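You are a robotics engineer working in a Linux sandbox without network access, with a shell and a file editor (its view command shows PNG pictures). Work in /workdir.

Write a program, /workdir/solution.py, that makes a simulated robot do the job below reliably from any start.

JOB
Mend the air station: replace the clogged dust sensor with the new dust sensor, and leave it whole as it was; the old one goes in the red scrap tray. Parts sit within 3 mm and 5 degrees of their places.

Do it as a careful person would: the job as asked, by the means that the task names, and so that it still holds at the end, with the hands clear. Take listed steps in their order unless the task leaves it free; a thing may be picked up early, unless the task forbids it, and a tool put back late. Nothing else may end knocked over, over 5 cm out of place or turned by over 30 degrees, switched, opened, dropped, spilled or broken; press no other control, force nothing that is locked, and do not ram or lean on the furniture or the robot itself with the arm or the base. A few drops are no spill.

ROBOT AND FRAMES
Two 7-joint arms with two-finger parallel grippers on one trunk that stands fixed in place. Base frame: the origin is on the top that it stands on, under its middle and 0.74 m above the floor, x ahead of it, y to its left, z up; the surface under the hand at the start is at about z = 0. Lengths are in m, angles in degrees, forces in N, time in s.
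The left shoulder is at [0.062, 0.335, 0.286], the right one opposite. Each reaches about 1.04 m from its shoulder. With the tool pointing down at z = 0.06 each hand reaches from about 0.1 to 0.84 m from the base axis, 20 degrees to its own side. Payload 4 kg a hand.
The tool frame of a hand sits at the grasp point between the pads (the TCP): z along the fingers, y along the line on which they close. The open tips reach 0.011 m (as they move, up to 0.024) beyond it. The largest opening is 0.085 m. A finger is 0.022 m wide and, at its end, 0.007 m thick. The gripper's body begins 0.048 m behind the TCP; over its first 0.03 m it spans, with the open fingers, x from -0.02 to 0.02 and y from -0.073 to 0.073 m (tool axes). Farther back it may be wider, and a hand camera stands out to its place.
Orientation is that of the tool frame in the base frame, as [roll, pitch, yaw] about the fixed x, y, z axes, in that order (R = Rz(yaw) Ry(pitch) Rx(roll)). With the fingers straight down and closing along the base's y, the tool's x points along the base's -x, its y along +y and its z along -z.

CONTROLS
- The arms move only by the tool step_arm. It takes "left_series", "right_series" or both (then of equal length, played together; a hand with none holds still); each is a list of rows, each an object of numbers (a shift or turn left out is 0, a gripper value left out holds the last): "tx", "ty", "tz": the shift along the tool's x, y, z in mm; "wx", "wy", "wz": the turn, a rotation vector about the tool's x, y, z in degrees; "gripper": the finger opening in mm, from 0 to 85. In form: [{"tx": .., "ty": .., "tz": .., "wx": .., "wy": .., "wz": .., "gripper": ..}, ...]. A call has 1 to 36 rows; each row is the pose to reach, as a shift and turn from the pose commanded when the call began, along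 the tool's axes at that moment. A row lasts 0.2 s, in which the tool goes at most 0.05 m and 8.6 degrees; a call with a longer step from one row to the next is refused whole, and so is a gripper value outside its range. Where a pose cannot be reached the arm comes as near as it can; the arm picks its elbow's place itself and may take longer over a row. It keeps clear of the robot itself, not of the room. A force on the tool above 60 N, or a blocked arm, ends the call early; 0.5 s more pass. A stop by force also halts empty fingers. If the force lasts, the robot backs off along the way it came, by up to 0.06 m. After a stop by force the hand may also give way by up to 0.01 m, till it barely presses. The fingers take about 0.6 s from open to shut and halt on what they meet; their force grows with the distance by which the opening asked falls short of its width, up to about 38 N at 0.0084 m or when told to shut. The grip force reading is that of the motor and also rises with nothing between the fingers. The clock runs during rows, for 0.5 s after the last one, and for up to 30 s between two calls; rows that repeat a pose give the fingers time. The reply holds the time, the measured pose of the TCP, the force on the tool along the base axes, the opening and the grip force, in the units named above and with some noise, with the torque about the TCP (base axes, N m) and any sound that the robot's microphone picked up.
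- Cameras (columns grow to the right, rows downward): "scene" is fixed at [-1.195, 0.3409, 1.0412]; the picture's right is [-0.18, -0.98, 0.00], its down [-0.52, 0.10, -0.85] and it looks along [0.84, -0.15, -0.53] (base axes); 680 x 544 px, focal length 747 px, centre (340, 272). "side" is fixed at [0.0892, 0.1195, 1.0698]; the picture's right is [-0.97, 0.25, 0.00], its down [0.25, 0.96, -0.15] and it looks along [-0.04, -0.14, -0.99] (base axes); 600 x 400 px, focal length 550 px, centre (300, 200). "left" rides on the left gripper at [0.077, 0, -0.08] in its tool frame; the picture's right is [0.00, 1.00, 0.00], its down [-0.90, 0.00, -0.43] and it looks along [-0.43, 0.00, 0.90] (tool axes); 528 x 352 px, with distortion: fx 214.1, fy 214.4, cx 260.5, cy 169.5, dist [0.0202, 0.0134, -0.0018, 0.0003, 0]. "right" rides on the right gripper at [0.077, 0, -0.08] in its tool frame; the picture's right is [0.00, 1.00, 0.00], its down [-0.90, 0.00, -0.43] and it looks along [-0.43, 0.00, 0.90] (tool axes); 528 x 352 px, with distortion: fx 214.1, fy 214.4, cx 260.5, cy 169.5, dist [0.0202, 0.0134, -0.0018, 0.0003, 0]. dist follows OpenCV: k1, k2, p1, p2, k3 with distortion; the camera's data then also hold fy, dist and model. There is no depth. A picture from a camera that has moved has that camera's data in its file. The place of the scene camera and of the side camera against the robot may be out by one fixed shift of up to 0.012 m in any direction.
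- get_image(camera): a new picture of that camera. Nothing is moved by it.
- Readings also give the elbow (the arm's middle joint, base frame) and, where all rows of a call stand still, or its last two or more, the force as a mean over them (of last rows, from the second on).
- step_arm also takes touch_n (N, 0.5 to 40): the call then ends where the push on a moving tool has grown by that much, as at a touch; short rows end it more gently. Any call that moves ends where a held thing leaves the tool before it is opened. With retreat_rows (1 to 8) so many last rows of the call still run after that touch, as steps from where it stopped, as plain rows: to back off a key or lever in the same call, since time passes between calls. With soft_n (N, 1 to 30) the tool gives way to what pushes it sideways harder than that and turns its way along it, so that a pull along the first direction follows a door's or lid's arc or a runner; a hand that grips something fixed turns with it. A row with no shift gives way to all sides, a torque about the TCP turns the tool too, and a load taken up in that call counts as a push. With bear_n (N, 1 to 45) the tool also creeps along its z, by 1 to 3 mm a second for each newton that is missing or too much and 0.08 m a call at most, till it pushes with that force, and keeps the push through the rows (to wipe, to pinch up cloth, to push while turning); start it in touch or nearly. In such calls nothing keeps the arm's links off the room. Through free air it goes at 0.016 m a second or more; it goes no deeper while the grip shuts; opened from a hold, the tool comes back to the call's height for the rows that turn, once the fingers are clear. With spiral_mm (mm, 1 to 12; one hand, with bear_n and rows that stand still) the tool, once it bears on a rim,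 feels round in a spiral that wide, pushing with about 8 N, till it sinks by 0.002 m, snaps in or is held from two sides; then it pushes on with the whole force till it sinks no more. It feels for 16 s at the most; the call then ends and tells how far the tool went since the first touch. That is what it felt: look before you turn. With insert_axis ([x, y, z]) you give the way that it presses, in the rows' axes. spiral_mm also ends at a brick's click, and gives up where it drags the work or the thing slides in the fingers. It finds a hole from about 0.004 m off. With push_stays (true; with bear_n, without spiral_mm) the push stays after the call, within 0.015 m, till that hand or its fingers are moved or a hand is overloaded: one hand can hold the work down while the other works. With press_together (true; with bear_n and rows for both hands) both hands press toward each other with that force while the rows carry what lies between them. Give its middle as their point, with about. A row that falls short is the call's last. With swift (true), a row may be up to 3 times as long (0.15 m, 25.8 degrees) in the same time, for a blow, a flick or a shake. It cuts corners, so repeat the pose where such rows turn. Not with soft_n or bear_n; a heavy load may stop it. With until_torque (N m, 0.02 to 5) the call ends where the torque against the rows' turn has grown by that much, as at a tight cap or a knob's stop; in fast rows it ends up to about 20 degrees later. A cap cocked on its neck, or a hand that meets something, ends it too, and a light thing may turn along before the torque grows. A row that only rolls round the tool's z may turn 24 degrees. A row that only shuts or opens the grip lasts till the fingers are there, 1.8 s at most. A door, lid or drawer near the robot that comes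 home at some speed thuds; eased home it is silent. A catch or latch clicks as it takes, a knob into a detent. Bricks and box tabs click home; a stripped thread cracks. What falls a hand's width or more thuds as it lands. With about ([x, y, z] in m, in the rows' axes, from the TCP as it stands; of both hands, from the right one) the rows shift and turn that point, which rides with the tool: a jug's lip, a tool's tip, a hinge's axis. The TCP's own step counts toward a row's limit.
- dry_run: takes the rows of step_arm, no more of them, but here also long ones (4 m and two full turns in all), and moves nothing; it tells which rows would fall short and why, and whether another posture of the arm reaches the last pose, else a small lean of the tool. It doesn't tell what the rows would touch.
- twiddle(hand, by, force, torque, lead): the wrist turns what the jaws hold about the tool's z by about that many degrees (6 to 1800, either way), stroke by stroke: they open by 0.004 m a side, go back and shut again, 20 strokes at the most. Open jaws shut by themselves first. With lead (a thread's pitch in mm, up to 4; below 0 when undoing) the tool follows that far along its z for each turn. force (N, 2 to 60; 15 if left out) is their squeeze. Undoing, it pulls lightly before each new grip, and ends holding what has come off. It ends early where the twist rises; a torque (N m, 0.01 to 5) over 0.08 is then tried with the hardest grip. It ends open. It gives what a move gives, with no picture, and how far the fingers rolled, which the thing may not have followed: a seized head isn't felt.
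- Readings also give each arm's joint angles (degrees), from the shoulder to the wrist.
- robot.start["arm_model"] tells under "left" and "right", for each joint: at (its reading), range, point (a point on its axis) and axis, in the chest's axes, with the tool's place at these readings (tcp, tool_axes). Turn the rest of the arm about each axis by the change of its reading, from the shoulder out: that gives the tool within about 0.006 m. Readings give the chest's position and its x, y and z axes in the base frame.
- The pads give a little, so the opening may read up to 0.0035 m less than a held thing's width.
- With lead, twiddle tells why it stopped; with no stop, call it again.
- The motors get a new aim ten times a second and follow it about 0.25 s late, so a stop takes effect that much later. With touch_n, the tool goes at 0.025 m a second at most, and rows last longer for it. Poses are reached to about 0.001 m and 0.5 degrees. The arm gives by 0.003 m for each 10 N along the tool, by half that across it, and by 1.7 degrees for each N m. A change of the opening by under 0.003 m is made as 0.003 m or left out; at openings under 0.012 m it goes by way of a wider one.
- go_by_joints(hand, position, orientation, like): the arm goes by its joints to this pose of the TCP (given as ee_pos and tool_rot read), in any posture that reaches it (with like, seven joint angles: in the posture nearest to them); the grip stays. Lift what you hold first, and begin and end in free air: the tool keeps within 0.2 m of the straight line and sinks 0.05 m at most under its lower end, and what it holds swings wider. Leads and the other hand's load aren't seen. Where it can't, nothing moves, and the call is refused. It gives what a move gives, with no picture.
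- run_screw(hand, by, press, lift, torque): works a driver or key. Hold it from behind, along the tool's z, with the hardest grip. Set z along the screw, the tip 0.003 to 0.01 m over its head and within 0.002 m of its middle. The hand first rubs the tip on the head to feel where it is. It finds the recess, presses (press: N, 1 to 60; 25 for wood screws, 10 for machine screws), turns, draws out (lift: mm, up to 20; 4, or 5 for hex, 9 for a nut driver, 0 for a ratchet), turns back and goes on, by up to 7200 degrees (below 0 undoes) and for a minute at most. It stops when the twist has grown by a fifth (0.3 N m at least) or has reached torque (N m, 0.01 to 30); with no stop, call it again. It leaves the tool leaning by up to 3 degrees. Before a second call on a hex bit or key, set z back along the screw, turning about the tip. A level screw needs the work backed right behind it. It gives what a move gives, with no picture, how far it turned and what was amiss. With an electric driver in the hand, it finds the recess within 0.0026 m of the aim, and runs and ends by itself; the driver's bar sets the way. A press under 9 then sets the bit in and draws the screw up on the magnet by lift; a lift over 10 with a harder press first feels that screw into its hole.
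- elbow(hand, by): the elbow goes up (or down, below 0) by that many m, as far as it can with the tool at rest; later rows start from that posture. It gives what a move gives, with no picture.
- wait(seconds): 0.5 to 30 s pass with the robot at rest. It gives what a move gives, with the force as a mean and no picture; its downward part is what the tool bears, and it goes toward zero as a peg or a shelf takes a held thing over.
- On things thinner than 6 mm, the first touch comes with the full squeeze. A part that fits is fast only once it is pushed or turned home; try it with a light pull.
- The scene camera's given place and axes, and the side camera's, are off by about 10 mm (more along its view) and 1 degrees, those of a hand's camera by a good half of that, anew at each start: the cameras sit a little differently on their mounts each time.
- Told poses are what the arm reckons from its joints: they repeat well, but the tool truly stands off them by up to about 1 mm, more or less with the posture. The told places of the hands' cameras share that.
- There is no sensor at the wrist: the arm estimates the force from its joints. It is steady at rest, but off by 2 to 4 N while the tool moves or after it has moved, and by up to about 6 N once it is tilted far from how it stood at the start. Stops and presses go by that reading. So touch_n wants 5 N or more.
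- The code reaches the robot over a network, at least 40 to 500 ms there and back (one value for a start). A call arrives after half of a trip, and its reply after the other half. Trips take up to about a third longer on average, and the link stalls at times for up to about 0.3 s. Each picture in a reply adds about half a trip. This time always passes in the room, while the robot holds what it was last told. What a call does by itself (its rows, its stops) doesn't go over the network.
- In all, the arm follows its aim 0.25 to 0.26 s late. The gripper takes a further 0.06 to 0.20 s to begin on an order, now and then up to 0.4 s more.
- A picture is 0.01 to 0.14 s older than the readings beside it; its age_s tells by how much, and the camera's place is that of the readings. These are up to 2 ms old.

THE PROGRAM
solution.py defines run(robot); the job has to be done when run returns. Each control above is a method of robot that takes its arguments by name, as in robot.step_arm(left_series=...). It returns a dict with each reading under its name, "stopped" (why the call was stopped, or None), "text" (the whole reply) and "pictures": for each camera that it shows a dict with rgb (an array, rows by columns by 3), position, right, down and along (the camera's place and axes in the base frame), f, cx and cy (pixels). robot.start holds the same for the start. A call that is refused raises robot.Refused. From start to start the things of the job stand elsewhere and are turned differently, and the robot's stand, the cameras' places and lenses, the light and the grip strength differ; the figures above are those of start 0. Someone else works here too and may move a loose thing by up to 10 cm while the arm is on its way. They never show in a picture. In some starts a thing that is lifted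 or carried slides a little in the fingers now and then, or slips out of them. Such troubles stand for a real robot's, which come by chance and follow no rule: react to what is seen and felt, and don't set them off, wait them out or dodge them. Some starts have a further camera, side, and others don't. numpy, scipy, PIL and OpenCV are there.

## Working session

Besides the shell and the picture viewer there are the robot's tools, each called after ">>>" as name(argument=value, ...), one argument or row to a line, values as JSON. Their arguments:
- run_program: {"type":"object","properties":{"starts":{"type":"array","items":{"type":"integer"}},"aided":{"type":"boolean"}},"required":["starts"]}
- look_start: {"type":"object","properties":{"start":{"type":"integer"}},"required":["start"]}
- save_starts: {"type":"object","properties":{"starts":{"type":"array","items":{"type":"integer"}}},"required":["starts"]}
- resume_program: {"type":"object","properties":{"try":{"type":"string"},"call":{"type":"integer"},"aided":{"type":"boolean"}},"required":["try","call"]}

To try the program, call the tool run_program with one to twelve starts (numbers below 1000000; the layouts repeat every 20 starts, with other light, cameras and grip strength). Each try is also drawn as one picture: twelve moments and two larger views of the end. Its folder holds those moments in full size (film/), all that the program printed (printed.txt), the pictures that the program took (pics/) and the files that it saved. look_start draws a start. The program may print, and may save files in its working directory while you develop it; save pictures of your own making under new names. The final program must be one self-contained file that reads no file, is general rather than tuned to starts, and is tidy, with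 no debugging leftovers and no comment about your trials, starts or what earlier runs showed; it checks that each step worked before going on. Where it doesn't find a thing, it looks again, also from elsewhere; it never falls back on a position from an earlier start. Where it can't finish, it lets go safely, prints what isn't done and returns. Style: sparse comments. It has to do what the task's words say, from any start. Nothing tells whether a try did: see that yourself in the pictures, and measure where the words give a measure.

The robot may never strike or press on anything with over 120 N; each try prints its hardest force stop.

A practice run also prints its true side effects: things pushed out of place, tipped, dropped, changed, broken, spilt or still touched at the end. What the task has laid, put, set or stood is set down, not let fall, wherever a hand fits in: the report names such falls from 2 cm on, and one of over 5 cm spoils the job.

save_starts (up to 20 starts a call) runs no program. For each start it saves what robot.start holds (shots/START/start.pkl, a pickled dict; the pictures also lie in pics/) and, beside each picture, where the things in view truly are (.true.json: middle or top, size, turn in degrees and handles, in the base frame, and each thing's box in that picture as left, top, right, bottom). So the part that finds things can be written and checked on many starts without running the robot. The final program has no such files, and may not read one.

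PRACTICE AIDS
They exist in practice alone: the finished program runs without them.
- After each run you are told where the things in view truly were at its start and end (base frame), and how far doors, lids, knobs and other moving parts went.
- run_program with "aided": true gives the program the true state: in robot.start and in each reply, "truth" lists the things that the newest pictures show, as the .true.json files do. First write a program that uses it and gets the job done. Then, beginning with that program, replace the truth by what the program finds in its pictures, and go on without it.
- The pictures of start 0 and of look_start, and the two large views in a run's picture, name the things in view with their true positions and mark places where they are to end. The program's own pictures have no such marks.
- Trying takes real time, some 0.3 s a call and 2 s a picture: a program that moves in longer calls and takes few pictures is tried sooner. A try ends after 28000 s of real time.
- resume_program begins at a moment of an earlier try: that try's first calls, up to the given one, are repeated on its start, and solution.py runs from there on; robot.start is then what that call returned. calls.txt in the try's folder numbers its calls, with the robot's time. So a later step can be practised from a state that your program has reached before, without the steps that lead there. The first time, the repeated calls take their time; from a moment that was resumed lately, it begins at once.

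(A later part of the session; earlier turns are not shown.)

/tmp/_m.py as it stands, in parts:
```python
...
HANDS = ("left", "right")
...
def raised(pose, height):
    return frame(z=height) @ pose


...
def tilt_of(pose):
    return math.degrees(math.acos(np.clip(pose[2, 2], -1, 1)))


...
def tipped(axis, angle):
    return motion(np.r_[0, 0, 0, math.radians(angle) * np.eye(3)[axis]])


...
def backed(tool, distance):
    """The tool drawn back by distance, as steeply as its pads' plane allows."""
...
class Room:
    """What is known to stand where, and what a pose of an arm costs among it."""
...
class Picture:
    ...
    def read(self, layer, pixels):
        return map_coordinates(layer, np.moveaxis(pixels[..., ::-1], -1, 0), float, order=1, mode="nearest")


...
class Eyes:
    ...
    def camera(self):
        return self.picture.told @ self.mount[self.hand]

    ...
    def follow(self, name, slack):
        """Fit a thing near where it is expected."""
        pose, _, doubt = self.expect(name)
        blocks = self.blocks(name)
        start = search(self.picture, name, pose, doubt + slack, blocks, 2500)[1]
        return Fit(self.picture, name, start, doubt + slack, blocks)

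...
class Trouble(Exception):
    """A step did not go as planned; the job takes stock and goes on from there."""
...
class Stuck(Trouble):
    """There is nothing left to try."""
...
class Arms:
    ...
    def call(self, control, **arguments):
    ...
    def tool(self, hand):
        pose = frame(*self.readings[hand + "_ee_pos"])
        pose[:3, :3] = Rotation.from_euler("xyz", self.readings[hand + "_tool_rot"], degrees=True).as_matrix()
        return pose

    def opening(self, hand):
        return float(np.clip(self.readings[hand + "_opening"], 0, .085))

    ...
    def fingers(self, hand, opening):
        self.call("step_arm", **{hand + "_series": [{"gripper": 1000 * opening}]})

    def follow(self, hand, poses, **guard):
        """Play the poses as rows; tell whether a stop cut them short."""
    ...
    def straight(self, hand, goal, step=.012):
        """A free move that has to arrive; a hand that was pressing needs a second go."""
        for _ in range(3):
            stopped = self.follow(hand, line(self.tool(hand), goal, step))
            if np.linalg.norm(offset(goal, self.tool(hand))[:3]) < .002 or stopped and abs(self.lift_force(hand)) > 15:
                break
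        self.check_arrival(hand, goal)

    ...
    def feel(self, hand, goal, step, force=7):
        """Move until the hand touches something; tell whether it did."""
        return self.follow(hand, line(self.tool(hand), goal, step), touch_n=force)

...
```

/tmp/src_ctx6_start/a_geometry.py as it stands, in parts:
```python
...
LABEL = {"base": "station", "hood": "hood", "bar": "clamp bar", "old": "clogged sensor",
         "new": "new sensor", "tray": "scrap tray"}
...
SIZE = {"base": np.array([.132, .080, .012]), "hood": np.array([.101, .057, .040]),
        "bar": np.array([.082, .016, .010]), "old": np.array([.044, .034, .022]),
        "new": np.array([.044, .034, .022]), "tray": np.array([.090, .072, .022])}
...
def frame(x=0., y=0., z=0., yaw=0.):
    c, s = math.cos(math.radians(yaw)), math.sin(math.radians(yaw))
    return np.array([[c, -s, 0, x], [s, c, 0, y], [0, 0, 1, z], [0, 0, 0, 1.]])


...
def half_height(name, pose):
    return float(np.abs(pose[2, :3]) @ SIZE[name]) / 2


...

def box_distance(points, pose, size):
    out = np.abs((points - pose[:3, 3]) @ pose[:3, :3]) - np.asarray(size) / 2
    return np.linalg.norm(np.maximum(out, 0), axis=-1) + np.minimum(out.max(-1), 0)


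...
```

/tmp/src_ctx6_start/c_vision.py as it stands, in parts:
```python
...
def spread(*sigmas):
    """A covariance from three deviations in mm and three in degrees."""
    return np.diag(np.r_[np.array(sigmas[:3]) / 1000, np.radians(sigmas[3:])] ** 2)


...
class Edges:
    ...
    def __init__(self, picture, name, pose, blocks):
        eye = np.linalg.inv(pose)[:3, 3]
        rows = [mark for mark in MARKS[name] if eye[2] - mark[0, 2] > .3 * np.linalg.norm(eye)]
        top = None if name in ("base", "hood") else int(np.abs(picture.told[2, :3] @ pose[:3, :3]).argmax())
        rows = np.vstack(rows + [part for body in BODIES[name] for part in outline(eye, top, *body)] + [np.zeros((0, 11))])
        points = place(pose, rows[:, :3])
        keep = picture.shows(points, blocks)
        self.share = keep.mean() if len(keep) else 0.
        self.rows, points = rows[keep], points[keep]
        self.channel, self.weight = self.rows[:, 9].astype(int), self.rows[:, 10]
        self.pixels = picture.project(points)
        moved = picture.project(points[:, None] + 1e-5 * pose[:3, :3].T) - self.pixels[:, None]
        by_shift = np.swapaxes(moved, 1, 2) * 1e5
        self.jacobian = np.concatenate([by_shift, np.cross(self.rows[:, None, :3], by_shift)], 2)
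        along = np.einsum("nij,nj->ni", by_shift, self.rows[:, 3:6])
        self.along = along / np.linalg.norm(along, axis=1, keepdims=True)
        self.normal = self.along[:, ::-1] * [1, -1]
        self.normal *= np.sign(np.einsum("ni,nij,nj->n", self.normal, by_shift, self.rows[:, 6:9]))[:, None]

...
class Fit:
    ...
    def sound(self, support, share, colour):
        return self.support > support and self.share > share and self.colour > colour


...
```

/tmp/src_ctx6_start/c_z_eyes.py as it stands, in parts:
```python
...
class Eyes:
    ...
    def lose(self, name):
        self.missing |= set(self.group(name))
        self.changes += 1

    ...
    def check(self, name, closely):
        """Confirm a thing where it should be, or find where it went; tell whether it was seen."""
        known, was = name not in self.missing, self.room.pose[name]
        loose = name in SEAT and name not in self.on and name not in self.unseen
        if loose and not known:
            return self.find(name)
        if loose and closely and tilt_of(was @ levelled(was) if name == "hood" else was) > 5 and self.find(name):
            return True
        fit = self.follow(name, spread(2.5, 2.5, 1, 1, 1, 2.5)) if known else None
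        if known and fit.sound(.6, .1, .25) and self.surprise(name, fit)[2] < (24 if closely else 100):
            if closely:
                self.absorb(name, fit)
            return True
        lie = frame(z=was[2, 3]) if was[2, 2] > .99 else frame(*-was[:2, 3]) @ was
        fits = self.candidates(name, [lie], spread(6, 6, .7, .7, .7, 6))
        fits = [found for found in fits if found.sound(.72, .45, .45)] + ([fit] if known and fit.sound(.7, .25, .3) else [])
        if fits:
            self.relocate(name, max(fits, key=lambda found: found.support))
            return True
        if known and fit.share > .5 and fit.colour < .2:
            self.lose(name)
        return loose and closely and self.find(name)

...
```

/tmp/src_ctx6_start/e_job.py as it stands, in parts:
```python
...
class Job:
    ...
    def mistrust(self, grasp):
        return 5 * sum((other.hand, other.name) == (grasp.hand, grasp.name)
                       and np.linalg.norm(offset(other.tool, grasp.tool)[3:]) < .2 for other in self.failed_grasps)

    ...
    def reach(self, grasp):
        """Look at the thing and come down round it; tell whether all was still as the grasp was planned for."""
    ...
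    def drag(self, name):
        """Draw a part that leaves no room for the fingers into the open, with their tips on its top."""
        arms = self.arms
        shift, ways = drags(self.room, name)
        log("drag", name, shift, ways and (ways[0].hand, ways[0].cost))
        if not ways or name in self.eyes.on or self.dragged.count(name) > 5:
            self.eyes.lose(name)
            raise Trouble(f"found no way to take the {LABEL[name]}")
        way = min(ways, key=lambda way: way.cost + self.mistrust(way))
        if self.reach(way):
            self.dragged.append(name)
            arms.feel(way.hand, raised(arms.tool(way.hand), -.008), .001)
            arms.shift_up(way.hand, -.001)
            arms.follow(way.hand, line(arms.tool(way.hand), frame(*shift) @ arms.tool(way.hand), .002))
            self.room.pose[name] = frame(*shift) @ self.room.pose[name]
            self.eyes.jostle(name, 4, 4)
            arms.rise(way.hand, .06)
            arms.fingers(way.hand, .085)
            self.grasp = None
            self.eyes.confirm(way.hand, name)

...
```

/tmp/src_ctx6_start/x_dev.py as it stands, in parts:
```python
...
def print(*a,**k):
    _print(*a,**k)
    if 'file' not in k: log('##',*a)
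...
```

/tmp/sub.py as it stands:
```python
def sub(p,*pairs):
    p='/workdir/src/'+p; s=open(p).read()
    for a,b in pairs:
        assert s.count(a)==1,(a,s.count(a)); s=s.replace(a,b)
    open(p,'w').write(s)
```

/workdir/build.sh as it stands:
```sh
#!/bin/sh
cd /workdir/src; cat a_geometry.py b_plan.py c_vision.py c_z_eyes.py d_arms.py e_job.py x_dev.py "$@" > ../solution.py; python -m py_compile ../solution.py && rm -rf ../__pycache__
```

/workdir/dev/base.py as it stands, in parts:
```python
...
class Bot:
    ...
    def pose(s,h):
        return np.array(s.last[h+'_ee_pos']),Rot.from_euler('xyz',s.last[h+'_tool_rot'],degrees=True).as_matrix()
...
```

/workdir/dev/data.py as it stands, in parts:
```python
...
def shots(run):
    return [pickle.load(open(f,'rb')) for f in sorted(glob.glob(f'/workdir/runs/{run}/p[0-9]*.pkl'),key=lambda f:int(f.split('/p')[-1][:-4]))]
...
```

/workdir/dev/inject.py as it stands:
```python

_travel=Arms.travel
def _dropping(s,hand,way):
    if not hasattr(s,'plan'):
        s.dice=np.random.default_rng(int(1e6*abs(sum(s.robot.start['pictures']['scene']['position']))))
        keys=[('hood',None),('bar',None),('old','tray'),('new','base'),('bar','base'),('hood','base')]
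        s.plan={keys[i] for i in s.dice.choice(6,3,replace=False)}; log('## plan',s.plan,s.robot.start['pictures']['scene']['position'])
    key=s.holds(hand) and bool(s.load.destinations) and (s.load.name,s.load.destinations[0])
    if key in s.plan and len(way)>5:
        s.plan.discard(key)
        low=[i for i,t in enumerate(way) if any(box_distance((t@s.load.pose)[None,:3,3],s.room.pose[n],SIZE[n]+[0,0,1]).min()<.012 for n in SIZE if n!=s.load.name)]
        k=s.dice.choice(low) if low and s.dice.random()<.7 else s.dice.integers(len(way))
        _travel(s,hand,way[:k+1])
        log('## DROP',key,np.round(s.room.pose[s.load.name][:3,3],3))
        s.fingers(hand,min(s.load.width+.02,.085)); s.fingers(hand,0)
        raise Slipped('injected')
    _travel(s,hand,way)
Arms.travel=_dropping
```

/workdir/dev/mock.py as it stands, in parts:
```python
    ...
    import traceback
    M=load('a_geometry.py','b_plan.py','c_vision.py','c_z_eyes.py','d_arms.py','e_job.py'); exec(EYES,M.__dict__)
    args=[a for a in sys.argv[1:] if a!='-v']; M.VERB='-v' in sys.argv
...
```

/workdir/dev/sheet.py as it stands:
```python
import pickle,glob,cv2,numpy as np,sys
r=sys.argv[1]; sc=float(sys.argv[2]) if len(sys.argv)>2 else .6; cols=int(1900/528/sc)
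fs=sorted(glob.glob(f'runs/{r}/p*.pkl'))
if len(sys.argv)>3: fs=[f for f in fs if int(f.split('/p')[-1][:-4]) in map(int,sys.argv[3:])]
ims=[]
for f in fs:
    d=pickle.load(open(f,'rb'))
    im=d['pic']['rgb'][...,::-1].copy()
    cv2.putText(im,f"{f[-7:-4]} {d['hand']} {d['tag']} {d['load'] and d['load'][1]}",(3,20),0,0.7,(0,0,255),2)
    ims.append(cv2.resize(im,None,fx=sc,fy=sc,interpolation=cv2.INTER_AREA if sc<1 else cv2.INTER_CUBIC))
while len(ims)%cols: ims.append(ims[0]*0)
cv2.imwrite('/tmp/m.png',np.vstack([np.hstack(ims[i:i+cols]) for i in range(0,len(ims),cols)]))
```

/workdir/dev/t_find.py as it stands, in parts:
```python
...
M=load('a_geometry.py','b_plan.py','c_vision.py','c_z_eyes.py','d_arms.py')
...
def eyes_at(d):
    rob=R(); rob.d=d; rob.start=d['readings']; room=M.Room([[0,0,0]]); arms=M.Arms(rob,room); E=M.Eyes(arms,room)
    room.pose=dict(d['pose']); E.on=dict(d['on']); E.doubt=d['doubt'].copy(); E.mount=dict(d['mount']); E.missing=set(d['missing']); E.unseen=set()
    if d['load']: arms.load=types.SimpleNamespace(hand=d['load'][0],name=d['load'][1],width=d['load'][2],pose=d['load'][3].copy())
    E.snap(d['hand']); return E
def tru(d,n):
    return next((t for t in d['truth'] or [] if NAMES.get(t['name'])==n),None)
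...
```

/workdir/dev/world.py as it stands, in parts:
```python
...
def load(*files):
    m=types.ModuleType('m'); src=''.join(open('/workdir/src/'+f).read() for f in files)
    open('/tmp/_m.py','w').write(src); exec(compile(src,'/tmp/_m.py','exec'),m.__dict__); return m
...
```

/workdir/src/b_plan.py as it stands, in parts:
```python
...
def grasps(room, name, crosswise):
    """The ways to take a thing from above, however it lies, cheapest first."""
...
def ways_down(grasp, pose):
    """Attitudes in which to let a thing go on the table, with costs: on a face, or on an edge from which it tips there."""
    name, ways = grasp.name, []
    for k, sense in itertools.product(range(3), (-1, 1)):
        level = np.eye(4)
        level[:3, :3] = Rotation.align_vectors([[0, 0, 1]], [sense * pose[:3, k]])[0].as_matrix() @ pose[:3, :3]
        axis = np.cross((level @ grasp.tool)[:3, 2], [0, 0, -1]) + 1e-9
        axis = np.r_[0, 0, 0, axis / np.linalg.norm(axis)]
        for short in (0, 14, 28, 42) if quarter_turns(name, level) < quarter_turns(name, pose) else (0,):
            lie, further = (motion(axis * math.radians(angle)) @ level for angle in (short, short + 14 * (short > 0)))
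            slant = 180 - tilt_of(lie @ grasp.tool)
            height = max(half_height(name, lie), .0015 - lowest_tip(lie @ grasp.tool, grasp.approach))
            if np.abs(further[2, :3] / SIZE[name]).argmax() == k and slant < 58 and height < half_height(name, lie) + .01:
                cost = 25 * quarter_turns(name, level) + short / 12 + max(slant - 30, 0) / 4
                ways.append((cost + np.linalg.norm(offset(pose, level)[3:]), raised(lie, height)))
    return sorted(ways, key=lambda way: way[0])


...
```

View /tmp/m.png

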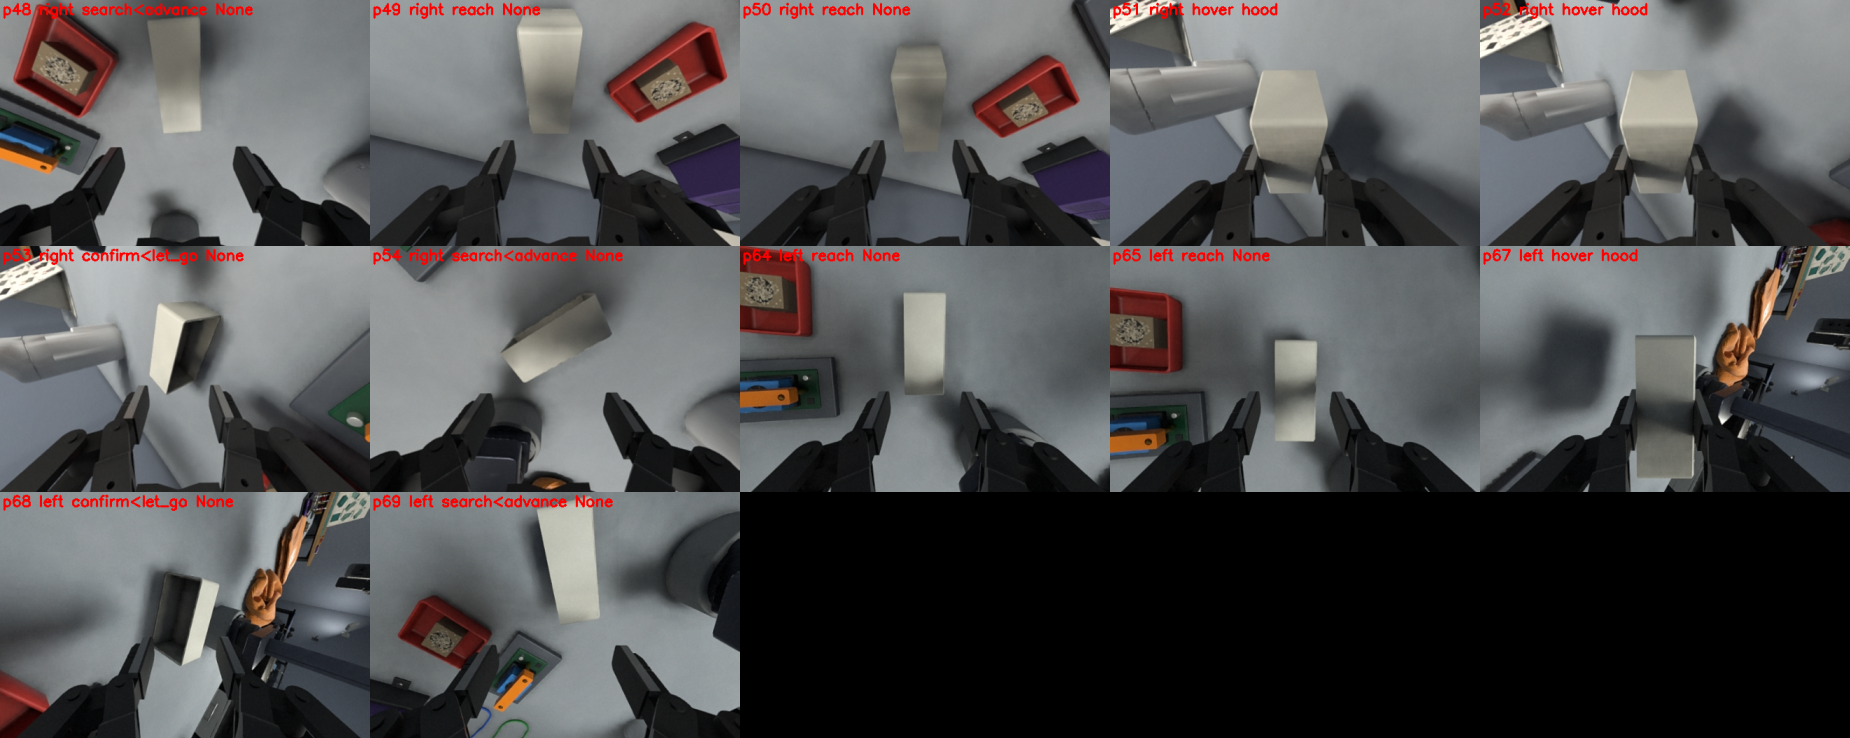

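```bash
cd /workdir; grep -A60 "DROP ('hood'" runs/029_start312/log.txt | grep "^settle\|^transfer hood\|##\|^drag" | cut -c1-150; sed -n 255,260p runs/029_start607/calls.txt | cut -c1-150
cat > /tmp/probe.py <<'E'

def run(robot):
    room=Room([robot.start[h+k] for h in HANDS for k in ('_ee_pos','_elbow')]); a=Arms(robot,room); h='right'
    def hood(tag):
        r=a.call('get_image',camera=h); print(tag,[(t['centre'],t['tilt']) for t in r['truth'] if 'hood' in t['name']],a.opening(h))
    hood('start')
    T=a.tool(h); s=np.sign(T[2,1])
    for sg in (1,-1):
        G=T@tipped(0,sg*12)
        if tilt_of(G)<tilt_of(T): break
    a.straight(h,G); hood('rolled')
    a.feel(h,raised(a.tool(h),-.06),.002); hood('down')
    a.fingers(h,.05); hood('open')
    for k in range(3):
        a.straight(h,backed(a.tool(h),.015),.01); hood('back')
E
./build.sh /tmp/probe.py
```

```text
## DROP ('hood', None) [0.321 0.053 0.071]
## Trouble: injected.
settle hood None [0.3264 0.0913 0.0279] 91 1 -0.0006
## DROP ('bar', 'base') [0.14  0.136 0.065]
## Trouble: injected.
settle bar None [0.0978 0.0364 0.0044] 1 1 -0.0006
drag bar [0.025 0.    0.   ] ('right', 1.6160976331189216)
transfer hood None 30.6 ('right', 0.04, 90)
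## Trouble: the right hand was held up on its way.
## DROP ('hood', 'base') [0.206 0.119 0.079]
## Trouble: injected.
settle hood None [0.2412 0.0825 0.0385] 85 10 0.01
transfer hood None 29.4 ('right', 0.04, 90)
settle hood None [0.2412 0.0822 0.0343] 84 11 0.0058
settle hood None [0.2407 0.0824 0.037 ] 84 9 0.0085
settle hood None [ 0.3027 -0.1854  0.0212] 179 1 0.0012
transfer hood None 42.2 ('right', 0.057, 140)
transfer hood None 10.2 ('right', 0.057, 80)
settle hood None [0.3317 0.1046 0.0197] 1 1 -0.0003
transfer hood base 0.6 ('right', 0.057, 0)
## The air station is mended.
255 475.2 s get_image
256 477.7 s step_arm
257 478.0 s get_image
258 481.1 s step_arm
259 486.1 s step_arm
260 487.4 s step_arm
```

>>> resume_program(
  try="029_start607",
  call=257,
  aided=true,
)

```text
start 607: the program ran to its end; ended at 498 s after 15 calls; force stops 0; side effects: as bar is still touched; picture: runs/030_start607/film.png
truly, at the start (base frame, m): air station base middle [0.272, 0.11, 0.024], turned -139.0 degrees; new dust sensor middle [0.223, -0.042, 0.011], turned -48.0 degrees; air station hood middle [0.272, 0.11, 0.032], turned -139.0 degrees; red scrap tray top [0.341, 0.018, 0.004], turned 125.0 degrees; orange power switch middle [0.576, 0.242, 0.089], slid to 0.0 (shut 0.0, open 0.016); scrap tray middle [0.341, 0.018, 0.011], turned 125.0 degrees; green plug middle [0.478, 0.391, 0.006], turned -45.0 degrees; green plug middle [0.447, 0.422, 0.006], turned -45.0 degrees; blue plug middle [0.511, 0.358, 0.006], turned -45.0 degrees; green patch lead middle [0.374, 0.317, 0.003]; blue plug middle [0.542, 0.327, 0.006], turned -45.0 degrees; blue patch lead middle [0.437, 0.253, 0.003]; red plug middle [0.55, 0.462, 0.006], turned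 135.0 degrees; red plug middle [0.519, 0.493, 0.006], turned 135.0 degrees; yellow plug middle [0.582, 0.429, 0.006], turned 135.0 degrees; yellow plug middle [0.613, 0.398, 0.006], turned 135.0 degrees
truly, at the end (base frame, m): air station base middle [0.285, 0.127, 0.024], turned -139.0 degrees; new dust sensor middle [0.284, 0.127, 0.026], turned -139.0 degrees; clamp bar middle [0.285, 0.128, 0.047], turned -140.0 degrees; air station hood middle [0.187, -0.028, 0.02], turned 131.0 degrees; clogged dust sensor middle [0.341, 0.018, 0.015], turned -144.0 degrees; red scrap tray top [0.341, 0.018, 0.004], turned 125.0 degrees; scrap tray middle [0.341, 0.018, 0.011], turned 125.0 degrees; green patch lead middle [0.374, 0.317, 0.003]; blue patch lead middle [0.437, 0.253, 0.003]; green plug middle [0.478, 0.391, 0.006], turned -45.0 degrees; green plug middle [0.447, 0.422, 0.006], turned -45.0 degrees; blue plug middle [0.511, 0.358, 0.006], turned -45.0 degrees; orange power switch middle [0.576, 0.242, 0.089], slid to 0.0 (shut 0.0, open 0.016); blue plug middle [0.542, 0.327, 0.006], turned -45.0 degrees; red plug middle [0.55, 0.462, 0.006], turned 135.0 degrees; red plug middle [0.519, 0.493, 0.006], turned 135.0 degrees
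truly, parts that move: orange power switch slides from 0 (shut) to 16 (open) mm: 0 at the start, 0 to 0 on the way, 0 at the end
start [([0.18, -0.04, 0.086], 42)] 0.0397
rolled [([0.178, -0.043, 0.091], 30)] 0.0397
down [([0.178, -0.043, 0.039], 30)] 0.0397
open [([0.176, -0.04, 0.033], 36)] 0.0505
back [([0.177, -0.038, 0.033], 38)] 0.05
back [([0.178, -0.036, 0.033], 38)] 0.05
back [([0.187, -0.028, 0.02], 0)] 0.05
```

```bash
cd /workdir; python dev/sheet.py 029_start605 0.9 94 95 96 97; sed -n 530,541p runs/029_start605/trace.txt | cut -c1-230; cat > /tmp/t8.py <<'E'
import pickle,sys
exec(''.join(open('/workdir/src/'+f).read() for f in ('a_geometry.py','b_plan.py')))
np.set_printoptions(precision=3,suppress=True,linewidth=200)
d=pickle.load(open('/workdir/runs/029_start605/p95.pkl','rb'))
room=Room([[.4,.48,.3],[.15,.3,.7],[.37,.05,.3],[.18,-.19,.66]]); room.pose=d['pose']; room.visited+=[tuple(p[:2,3]) for p in d['pose'].values()]
P=room.pose['hood']; print(P, np.linalg.inv(room.pose['base'])@P)
print([(g.hand,g.width,g.cost) for g in grasps(room,'hood',True)][:5])
E
python /tmp/t8.py
```

```text
530 image right
531 856.9 travel<_dropping<go<reach right 3 [0.1511, 0.1309, 0.1507] [-179.7, -0.5, 28.5] F [-3.2, -1.1, -0.8] op 0.0 29.3 oF [0.9, -1.4, 0.4] 
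532 image right
533 863.2 straight<reach<drag<transfer right 1 [0.1496, 0.1315, 0.1388] [-179.7, -0.5, 28.5] F [-2.6, -0.3, -0.9] op 0.0 30.1 oF [1.0, -1.3, 0.5] 
534 866.1 feel<reach<drag<transfer right 12 [0.1505, 0.1316, 0.1058] [179.8, -0.8, 28.5] F [-2.5, 0.6, -0.1] op 0.0 29.5 oF [1.2, -1.3, 0.5] 
535 868.5 feel<drag<transfer<advance right 9 [0.1504, 0.1323, 0.0987] [179.9, -0.8, 28.5] F [-2.1, 0.8, 3.0] op 0.0 29.8 oF [1.4, -1.2, 0.5] 
536 869.4 shift_up<drag<transfer<advance right 2 [0.1504, 0.1322, 0.0986] [180.0, -0.9, 28.5] F [-2.4, 1.3, 4.0] op 0.0 30.2 oF [1.3, -1.3, 0.3] 
537 872.6 drag<transfer<advance<run right 13 [0.138, 0.1531, 0.0967] [179.8, -0.8, 28.5] F [-2.3, 0.6, -0.8] op 0.0 29.5 oF [1.1, -1.4, 0.4] 
538 874.5 straight<rise<drag<transfer right 7 [0.1384, 0.1527, 0.1571] [179.9, -0.8, 28.5] F [-1.8, -0.1, -1.5] op 0.0 29.6 oF [1.2, -1.4, 0.4] 
539 876.0 fingers<drag<transfer<advance<run right 1 [0.1384, 0.1528, 0.1567] [179.9, -0.8, 28.5] F [-1.9, -0.1, -1.6] op 0.0853 0.0 oF [1.4, -1.3, 0.3] 
540 image right
541 884.3 fingers<reach<drag<transfer<advance right 1 [0.1384, 0.1528, 0.1566] [179.9, -0.8, 28.5] F [-2.0, 0.1, -1.6] op 0.0 27.4 oF [1.2, -1.3, 0.3] 
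[[ 0.876 -0.37  -0.311  0.151]
 [ 0.483  0.66   0.575  0.132]
 [-0.007 -0.653  0.757  0.046]
 [ 0.     0.     0.     1.   ]] [[ 0.977 -0.166 -0.133 -0.052]
 [ 0.213  0.739  0.64   0.029]
 [-0.007 -0.653  0.757  0.04 ]
 [ 0.     0.     0.     1.   ]]
[]
```

View /tmp/m.png

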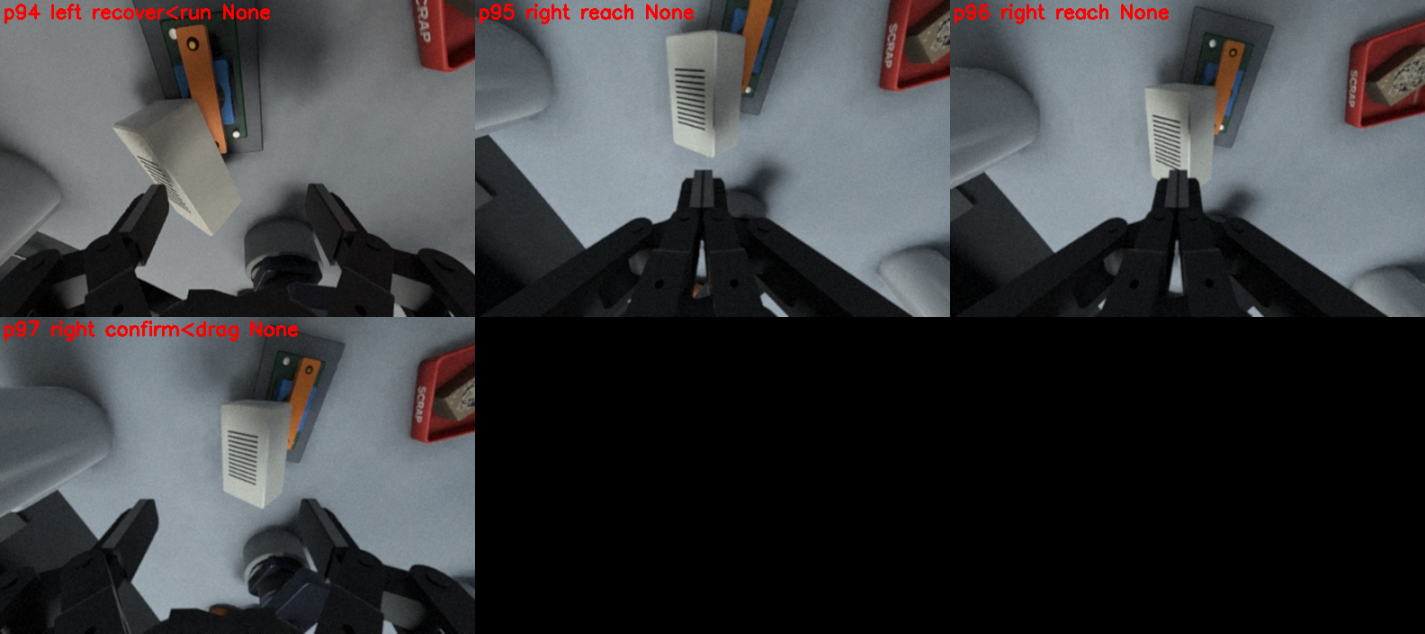

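```bash
cd /workdir; cat dev/t_find.py; python dev/sheet.py 029_start607 0.9 46 47 55 61
```

```text
import sys,os,time,types; sys.path.insert(0,'/workdir/dev')
from data import *
M=load('a_geometry.py','b_plan.py','c_vision.py','c_z_eyes.py','d_arms.py')
class R:
    class Refused(Exception): pass
    def get_image(s,camera): return dict(s.d['readings'],pictures={camera:s.d['pic']})
def eyes_at(d):
    rob=R(); rob.d=d; rob.start=d['readings']; room=M.Room([[0,0,0]]); arms=M.Arms(rob,room); E=M.Eyes(arms,room)
    room.pose=dict(d['pose']); E.on=dict(d['on']); E.doubt=d['doubt'].copy(); E.mount=dict(d['mount']); E.missing=set(d['missing']); E.unseen=set()
    if d['load']: arms.load=types.SimpleNamespace(hand=d['load'][0],name=d['load'][1],width=d['load'][2],pose=d['load'][3].copy())
    E.snap(d['hand']); return E
def tru(d,n):
    return next((t for t in d['truth'] or [] if NAMES.get(t['name'])==n),None)
if __name__=='__main__':
    r,names=sys.argv[1],sys.argv[2].split(','); S=shots(r)
    for i in (map(int,sys.argv[3:]) if len(sys.argv)>3 else range(5,len(S)+1)):
        d=S[i-1]
        for n in names:
            if d['load'] and d['load'][1]==n: continue
            E=eyes_at(d); L=[]; M.log=lambda *a: L.append(a); was=E.on.pop(n,None); E.missing.add(n); t=time.time()
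            ok=E.find(n); T=tru(d,n); t=time.time()-t
            if ok:
                p=E.room.pose[n]; e=1000*(p[:3,3]-T['centre']) if T else np.full(3,999.)
                bad=np.abs(e).max()>3 or abs(M.tilt_of(p)-T.get('tilt',0))>6 and n not in('bar','old') or E.on.get(n)!=was
                if bad or len(sys.argv)>3: print(i,n,'BAD' if bad else 'ok',np.round(e,1),'tilt',round(M.tilt_of(p)),T and T.get('tilt'),E.on.get(n),was,[tuple(map(float,x)) for x in L[0][2][:2]],'%.1fs'%t)
            elif T and (len(sys.argv)>3 or 0): print(i,n,'not found',[tuple(map(float,x)) for x in L[0][2][:2]],'%.1fs'%t)
```

View /tmp/m.png

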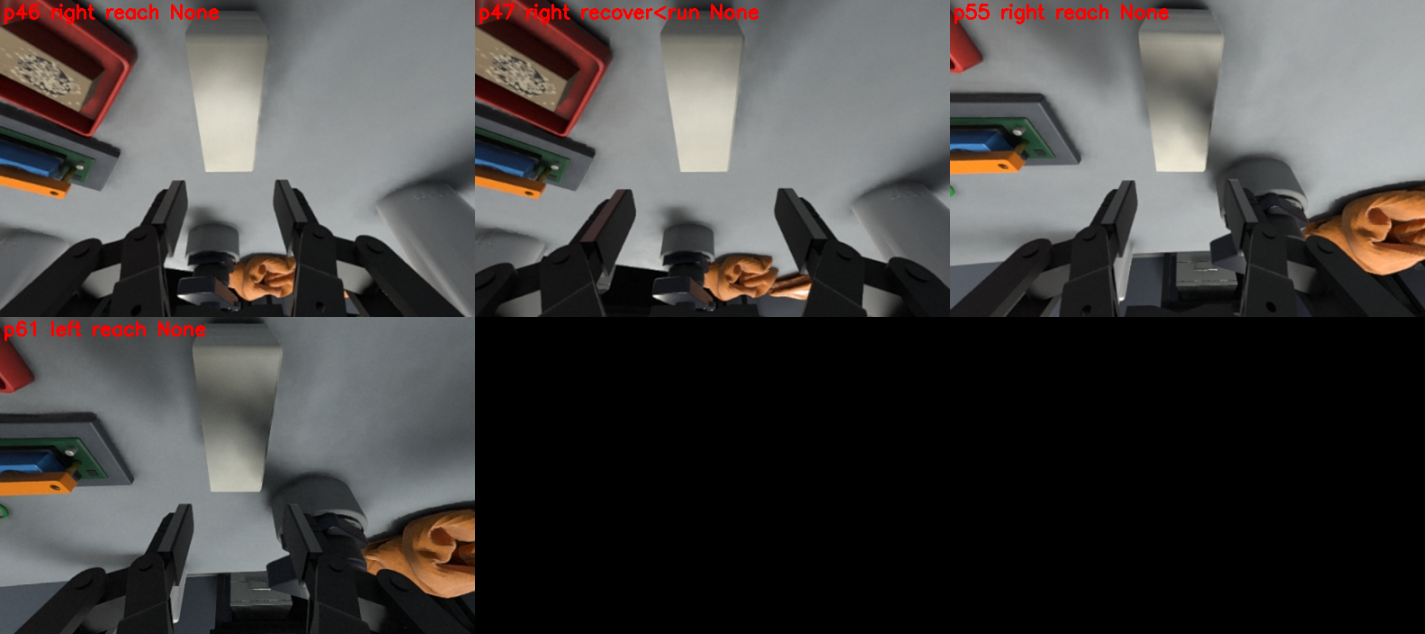

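```bash
cd /workdir; cat > /tmp/t9.py <<'E'
import sys; sys.path.insert(0,'/workdir/dev')
from t_find import *
M.log=lambda *a:None
for r in ('029_start607','029_start605','029_start312'):
    S=shots(r); out=[]
    for i,d in enumerate(S,1):
        T=tru(d,'hood')
        if not T or T['tilt']<80 or 'hood' in d['missing'] or not(d['tag'].startswith('reach') or d['load'] and d['load'][1]=='hood'): continue
        if not d['load'] and np.linalg.norm(d['pose']['hood'][:3,3]-T['centre'])>.006: continue
        if np.linalg.norm(np.array(d['pic']['position'][:2])-T['centre'][:2])>.15: continue
        E=eyes_at(d); f=E.follow('hood',M.spread(2.5,2.5,1,1,1,2.5)); p=E.camera()@f.pose
        out.append('%d:%.2f/%.1f'%(i,f.support,1000*np.linalg.norm(p[:3,3]-T['centre'])))
    print(r,' '.join(out[:40]))
E
python /tmp/t9.py; cat > /tmp/e2.py <<'E'
exec(open('/tmp/sub.py').read())
sub('c_vision.py',
('''        top = None if name in ("base", "hood") else int(np.abs(picture.told[2, :3] @ pose[:3, :3]).argmax())
''','''        up = picture.told[2, :3] @ pose[:3, :3]
        top = None if name in ("base", "hood") and up[2] > .5 else int(np.abs(up).argmax())
'''))
E
python /tmp/e2.py; python /tmp/t9.py
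```

```text
029_start607 20:0.97/1.9 23:1.00/1.9 46:0.59/3.9 49:0.92/1.3 50:0.95/1.9 55:0.58/0.9 61:0.51/0.6 64:1.00/0.7 65:0.97/2.0 70:1.00/1.7 71:1.00/1.7 76:1.00/2.0 77:1.00/1.8 80:1.00/1.8 81:0.91/1.5 86:1.00/1.8 87:0.93/3.2 91:0.78/1.9 92:0.93/3.4 96:0.97/1.9 97:0.95/3.3 101:0.81/2.6 102:0.88/2.7 104:0.84/1.9 105:0.83/2.2 109:0.71/2.4 110:0.83/3.9 114:0.98/2.4 115:0.91/3.7 119:0.86/2.3 120:0.79/4.9 124:0.83/2.8 125:0.83/4.0 129:0.86/2.6 130:0.86/3.6 134:0.83/1.5 135:0.90/3.6 139:0.84/2.5 140:0.89/2.2 144:1.00/1.9
029_start605 10:0.69/2.2 11:0.73/1.7 15:0.70/1.5 16:0.70/1.6 41:0.68/2.1 42:0.65/4.2 49:0.88/3.7 55:0.59/3.1 56:0.59/1.9 59:0.68/0.9 60:0.82/2.4 64:0.81/1.1 65:0.81/2.1 70:0.79/1.4 71:0.93/0.9 76:0.77/1.4 77:0.92/1.1 82:0.86/1.2 83:0.90/0.9 88:0.86/1.3 89:0.92/1.0
029_start312 12:0.00/1.2 13:0.81/0.7 17:0.00/1.1 18:0.97/0.8 22:0.68/4.2 23:0.84/1.4 28:0.00/1.4 29:0.96/0.5 40:0.93/0.9 41:0.98/1.6 46:0.86/3.1 47:0.99/1.1 48:0.81/2.4 49:0.75/1.5 51:0.92/1.2 52:0.86/1.3 53:0.81/0.6 54:0.83/0.4 56:0.83/0.5 57:0.84/0.6
029_start607 20:0.90/2.5 23:0.95/2.4 46:0.62/2.7 49:0.94/1.5 50:0.91/2.0 55:0.58/0.9 61:0.52/0.4 64:1.00/0.7 65:0.97/2.0 70:1.00/1.7 71:1.00/1.7 76:1.00/2.0 77:1.00/1.8 80:1.00/1.8 81:0.91/1.5 86:1.00/1.8 87:0.93/3.2 91:0.78/1.9 92:0.93/3.4 96:0.97/1.9 97:0.95/3.3 101:0.81/2.6 102:0.88/2.7 104:0.84/1.9 105:0.83/2.2 109:0.71/2.4 110:0.83/3.9 114:0.98/2.4 115:0.91/3.7 119:0.86/2.3 120:0.79/4.9 124:0.83/2.8 125:0.83/4.0 129:0.86/2.6 130:0.86/3.6 134:0.83/1.5 135:0.90/3.6 139:0.84/2.6 140:0.84/2.4 144:1.00/1.9
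029_start605 10:0.77/2.6 11:0.70/2.2 15:0.74/2.6 16:0.70/1.9 41:0.65/2.1 42:0.68/4.1 49:0.84/3.7 55:0.60/3.0 56:0.56/3.1 59:0.82/3.6 60:0.77/2.0 64:0.81/1.1 65:0.81/2.1 70:0.73/1.4 71:0.89/0.9 76:0.74/1.2 77:0.90/1.2 82:0.83/1.1 83:0.89/0.9 88:0.83/1.3 89:0.93/1.0
029_start312 12:0.00/1.2 13:0.82/1.5 17:0.00/1.1 18:0.97/1.0 22:0.72/4.1 23:1.00/1.2 28:0.00/1.4 29:0.85/3.2 40:0.93/1.3 41:0.96/1.6 46:0.83/3.9 47:0.95/0.9 48:0.81/2.4 49:0.75/1.5 51:0.81/1.2 52:0.77/1.2 53:0.80/0.4 54:0.84/0.3 56:0.91/0.5 57:0.83/0.7
```

```bash
cd /workdir; cp /tmp/src_ctx6_start/c_vision.py src/c_vision.py; cat > /tmp/e3.py <<'E'
exec(open('/tmp/sub.py').read())
sub('c_z_eyes.py',
('''        if known and fit.sound(.6, .1, .25) and self''','''        support = .45 if name == "hood" and tilt_of(was) > 45 else .6
        if known and fit.sound(support, .1, .25) and self'''))
sub('a_geometry.py',
('''def box_distance(points''','''def resting_axis(name, pose):
    """The axis of the face onto which a thing tips from this attitude; the hood is top-heavy."""
    centre = np.array([0, 0, .014 * (name == "hood")])
    return (np.abs(pose[2, :3]) / (SIZE[name] / 2 + np.sign(pose[2, :3]) * centre)).argmax()


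def box_distance(points'''))
sub('b_plan.py',
('''for short in (0, 14, 28, 42) if''','''for short in (0, 15, 30, 42) if'''),
('''(short, short + 14 * (short > 0)))''','''(short, short + 9 * (short > 0)))'''),
('''if np.abs(further[2, :3] / SIZE[name]).argmax() == k and slant < 58 and''','''if resting_axis(name, further) == k and slant < 62 and'''))
sub('e_job.py',
('''        if not ways or name in self.eyes.on or self.dragged.count(name) > 5:
            self.eyes.lose(name)
            raise Trouble(f"found no way to take the {LABEL[name]}")
        way = min(ways, key=lambda way: way.cost + self.mistrust(way))
        if self.reach(way):
            self.dragged.append(name)
''','''        self.dragged.append(name)
        if self.dragged.count(name) > 10:
            raise Stuck(f"found no way to take the {LABEL[name]}")
        if not ways or name in self.eyes.on:
            self.eyes.lose(name)
            raise Trouble(f"there is no room for the fingers at the {LABEL[name]}")
        way = min(ways, key=lambda way: way.cost + self.mistrust(way))
        if self.reach(way):
'''))
E
python /tmp/e3.py; cat > /tmp/t10.py <<'E'
import pickle,sys
exec(''.join(open('/workdir/src/'+f).read() for f in ('a_geometry.py','b_plan.py')))
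np.set_printoptions(precision=3,suppress=True,linewidth=200)
room=Room([[.4,.48,.3],[.15,.3,.7],[.37,.05,.3],[.18,-.19,.66]])
for name in ('hood','new'):
  for lab,t in (('side',tipped(0,90)),('end',tipped(1,90)),('upside',tipped(0,180))):
    room.pose={name:frame(.28,-.1,half_height(name,t))@t}
    gs=grasps(room,name,True); res=[]
    for g in gs:
        w=ways_down(g,room.pose[name])
        if w: res.append((round(g.cost+w[0][0],1),g.hand,round(g.width,3),round(180-tilt_of(room.pose[name]@g.tool)),'->',round(tilt_of(w[0][1])),round(180-tilt_of(w[0][1]@g.tool))))
    print(name,lab,sorted(res)[:3])
E
python /tmp/t10.py
```

```text
hood side [(np.float64(26.9), 'left', np.float64(0.04), 0, '->', 30, 60), (np.float64(26.9), 'right', np.float64(0.04), 0, '->', 30, 60), (np.float64(27.1), 'left', np.float64(0.04), 10, '->', 30, 60)]
hood end [(np.float64(9.9), 'left', np.float64(0.057), 0, '->', 42, 48), (np.float64(9.9), 'right', np.float64(0.057), 0, '->', 42, 48), (np.float64(10.1), 'left', np.float64(0.057), 10, '->', 42, 38)]
hood upside [(np.float64(38.7), 'left', np.float64(0.057), 30, '->', 90, 60), (np.float64(39.7), 'left', np.float64(0.057), 30, '->', 90, 60), (np.float64(39.8), 'left', np.float64(0.057), 30, '->', 90, 60)]
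new side [(np.float64(9.2), 'right', np.float64(0.044), 10, '->', 42, 38), (np.float64(9.3), 'left', np.float64(0.044), 10, '->', 42, 38), (np.float64(9.4), 'right', np.float64(0.044), 10, '->', 42, 38)]
new end [(np.float64(9.6), 'left', np.float64(0.022), 0, '->', 42, 48), (np.float64(9.6), 'right', np.float64(0.022), 0, '->', 42, 48), (np.float64(9.9), 'left', np.float64(0.034), 0, '->', 42, 48)]
new upside [(np.float64(36.1), 'left', np.float64(0.034), 20, '->', 105, 55), (np.float64(36.1), 'left', np.float64(0.044), 20, '->', 105, 55), (np.float64(36.1), 'right', np.float64(0.044), 20, '->', 105, 55)]
```

```bash
cd /workdir; sed "s/s.plan={keys\[i\] for i in s.dice.choice(6,3,replace=False)}/s.plan={keys[0],keys[5]}/; s/s.dice.random()<.7/True/" dev/inject.py > dev/inject3.py; ./build.sh ../dev/inject3.py
```

```text
(no output)
```

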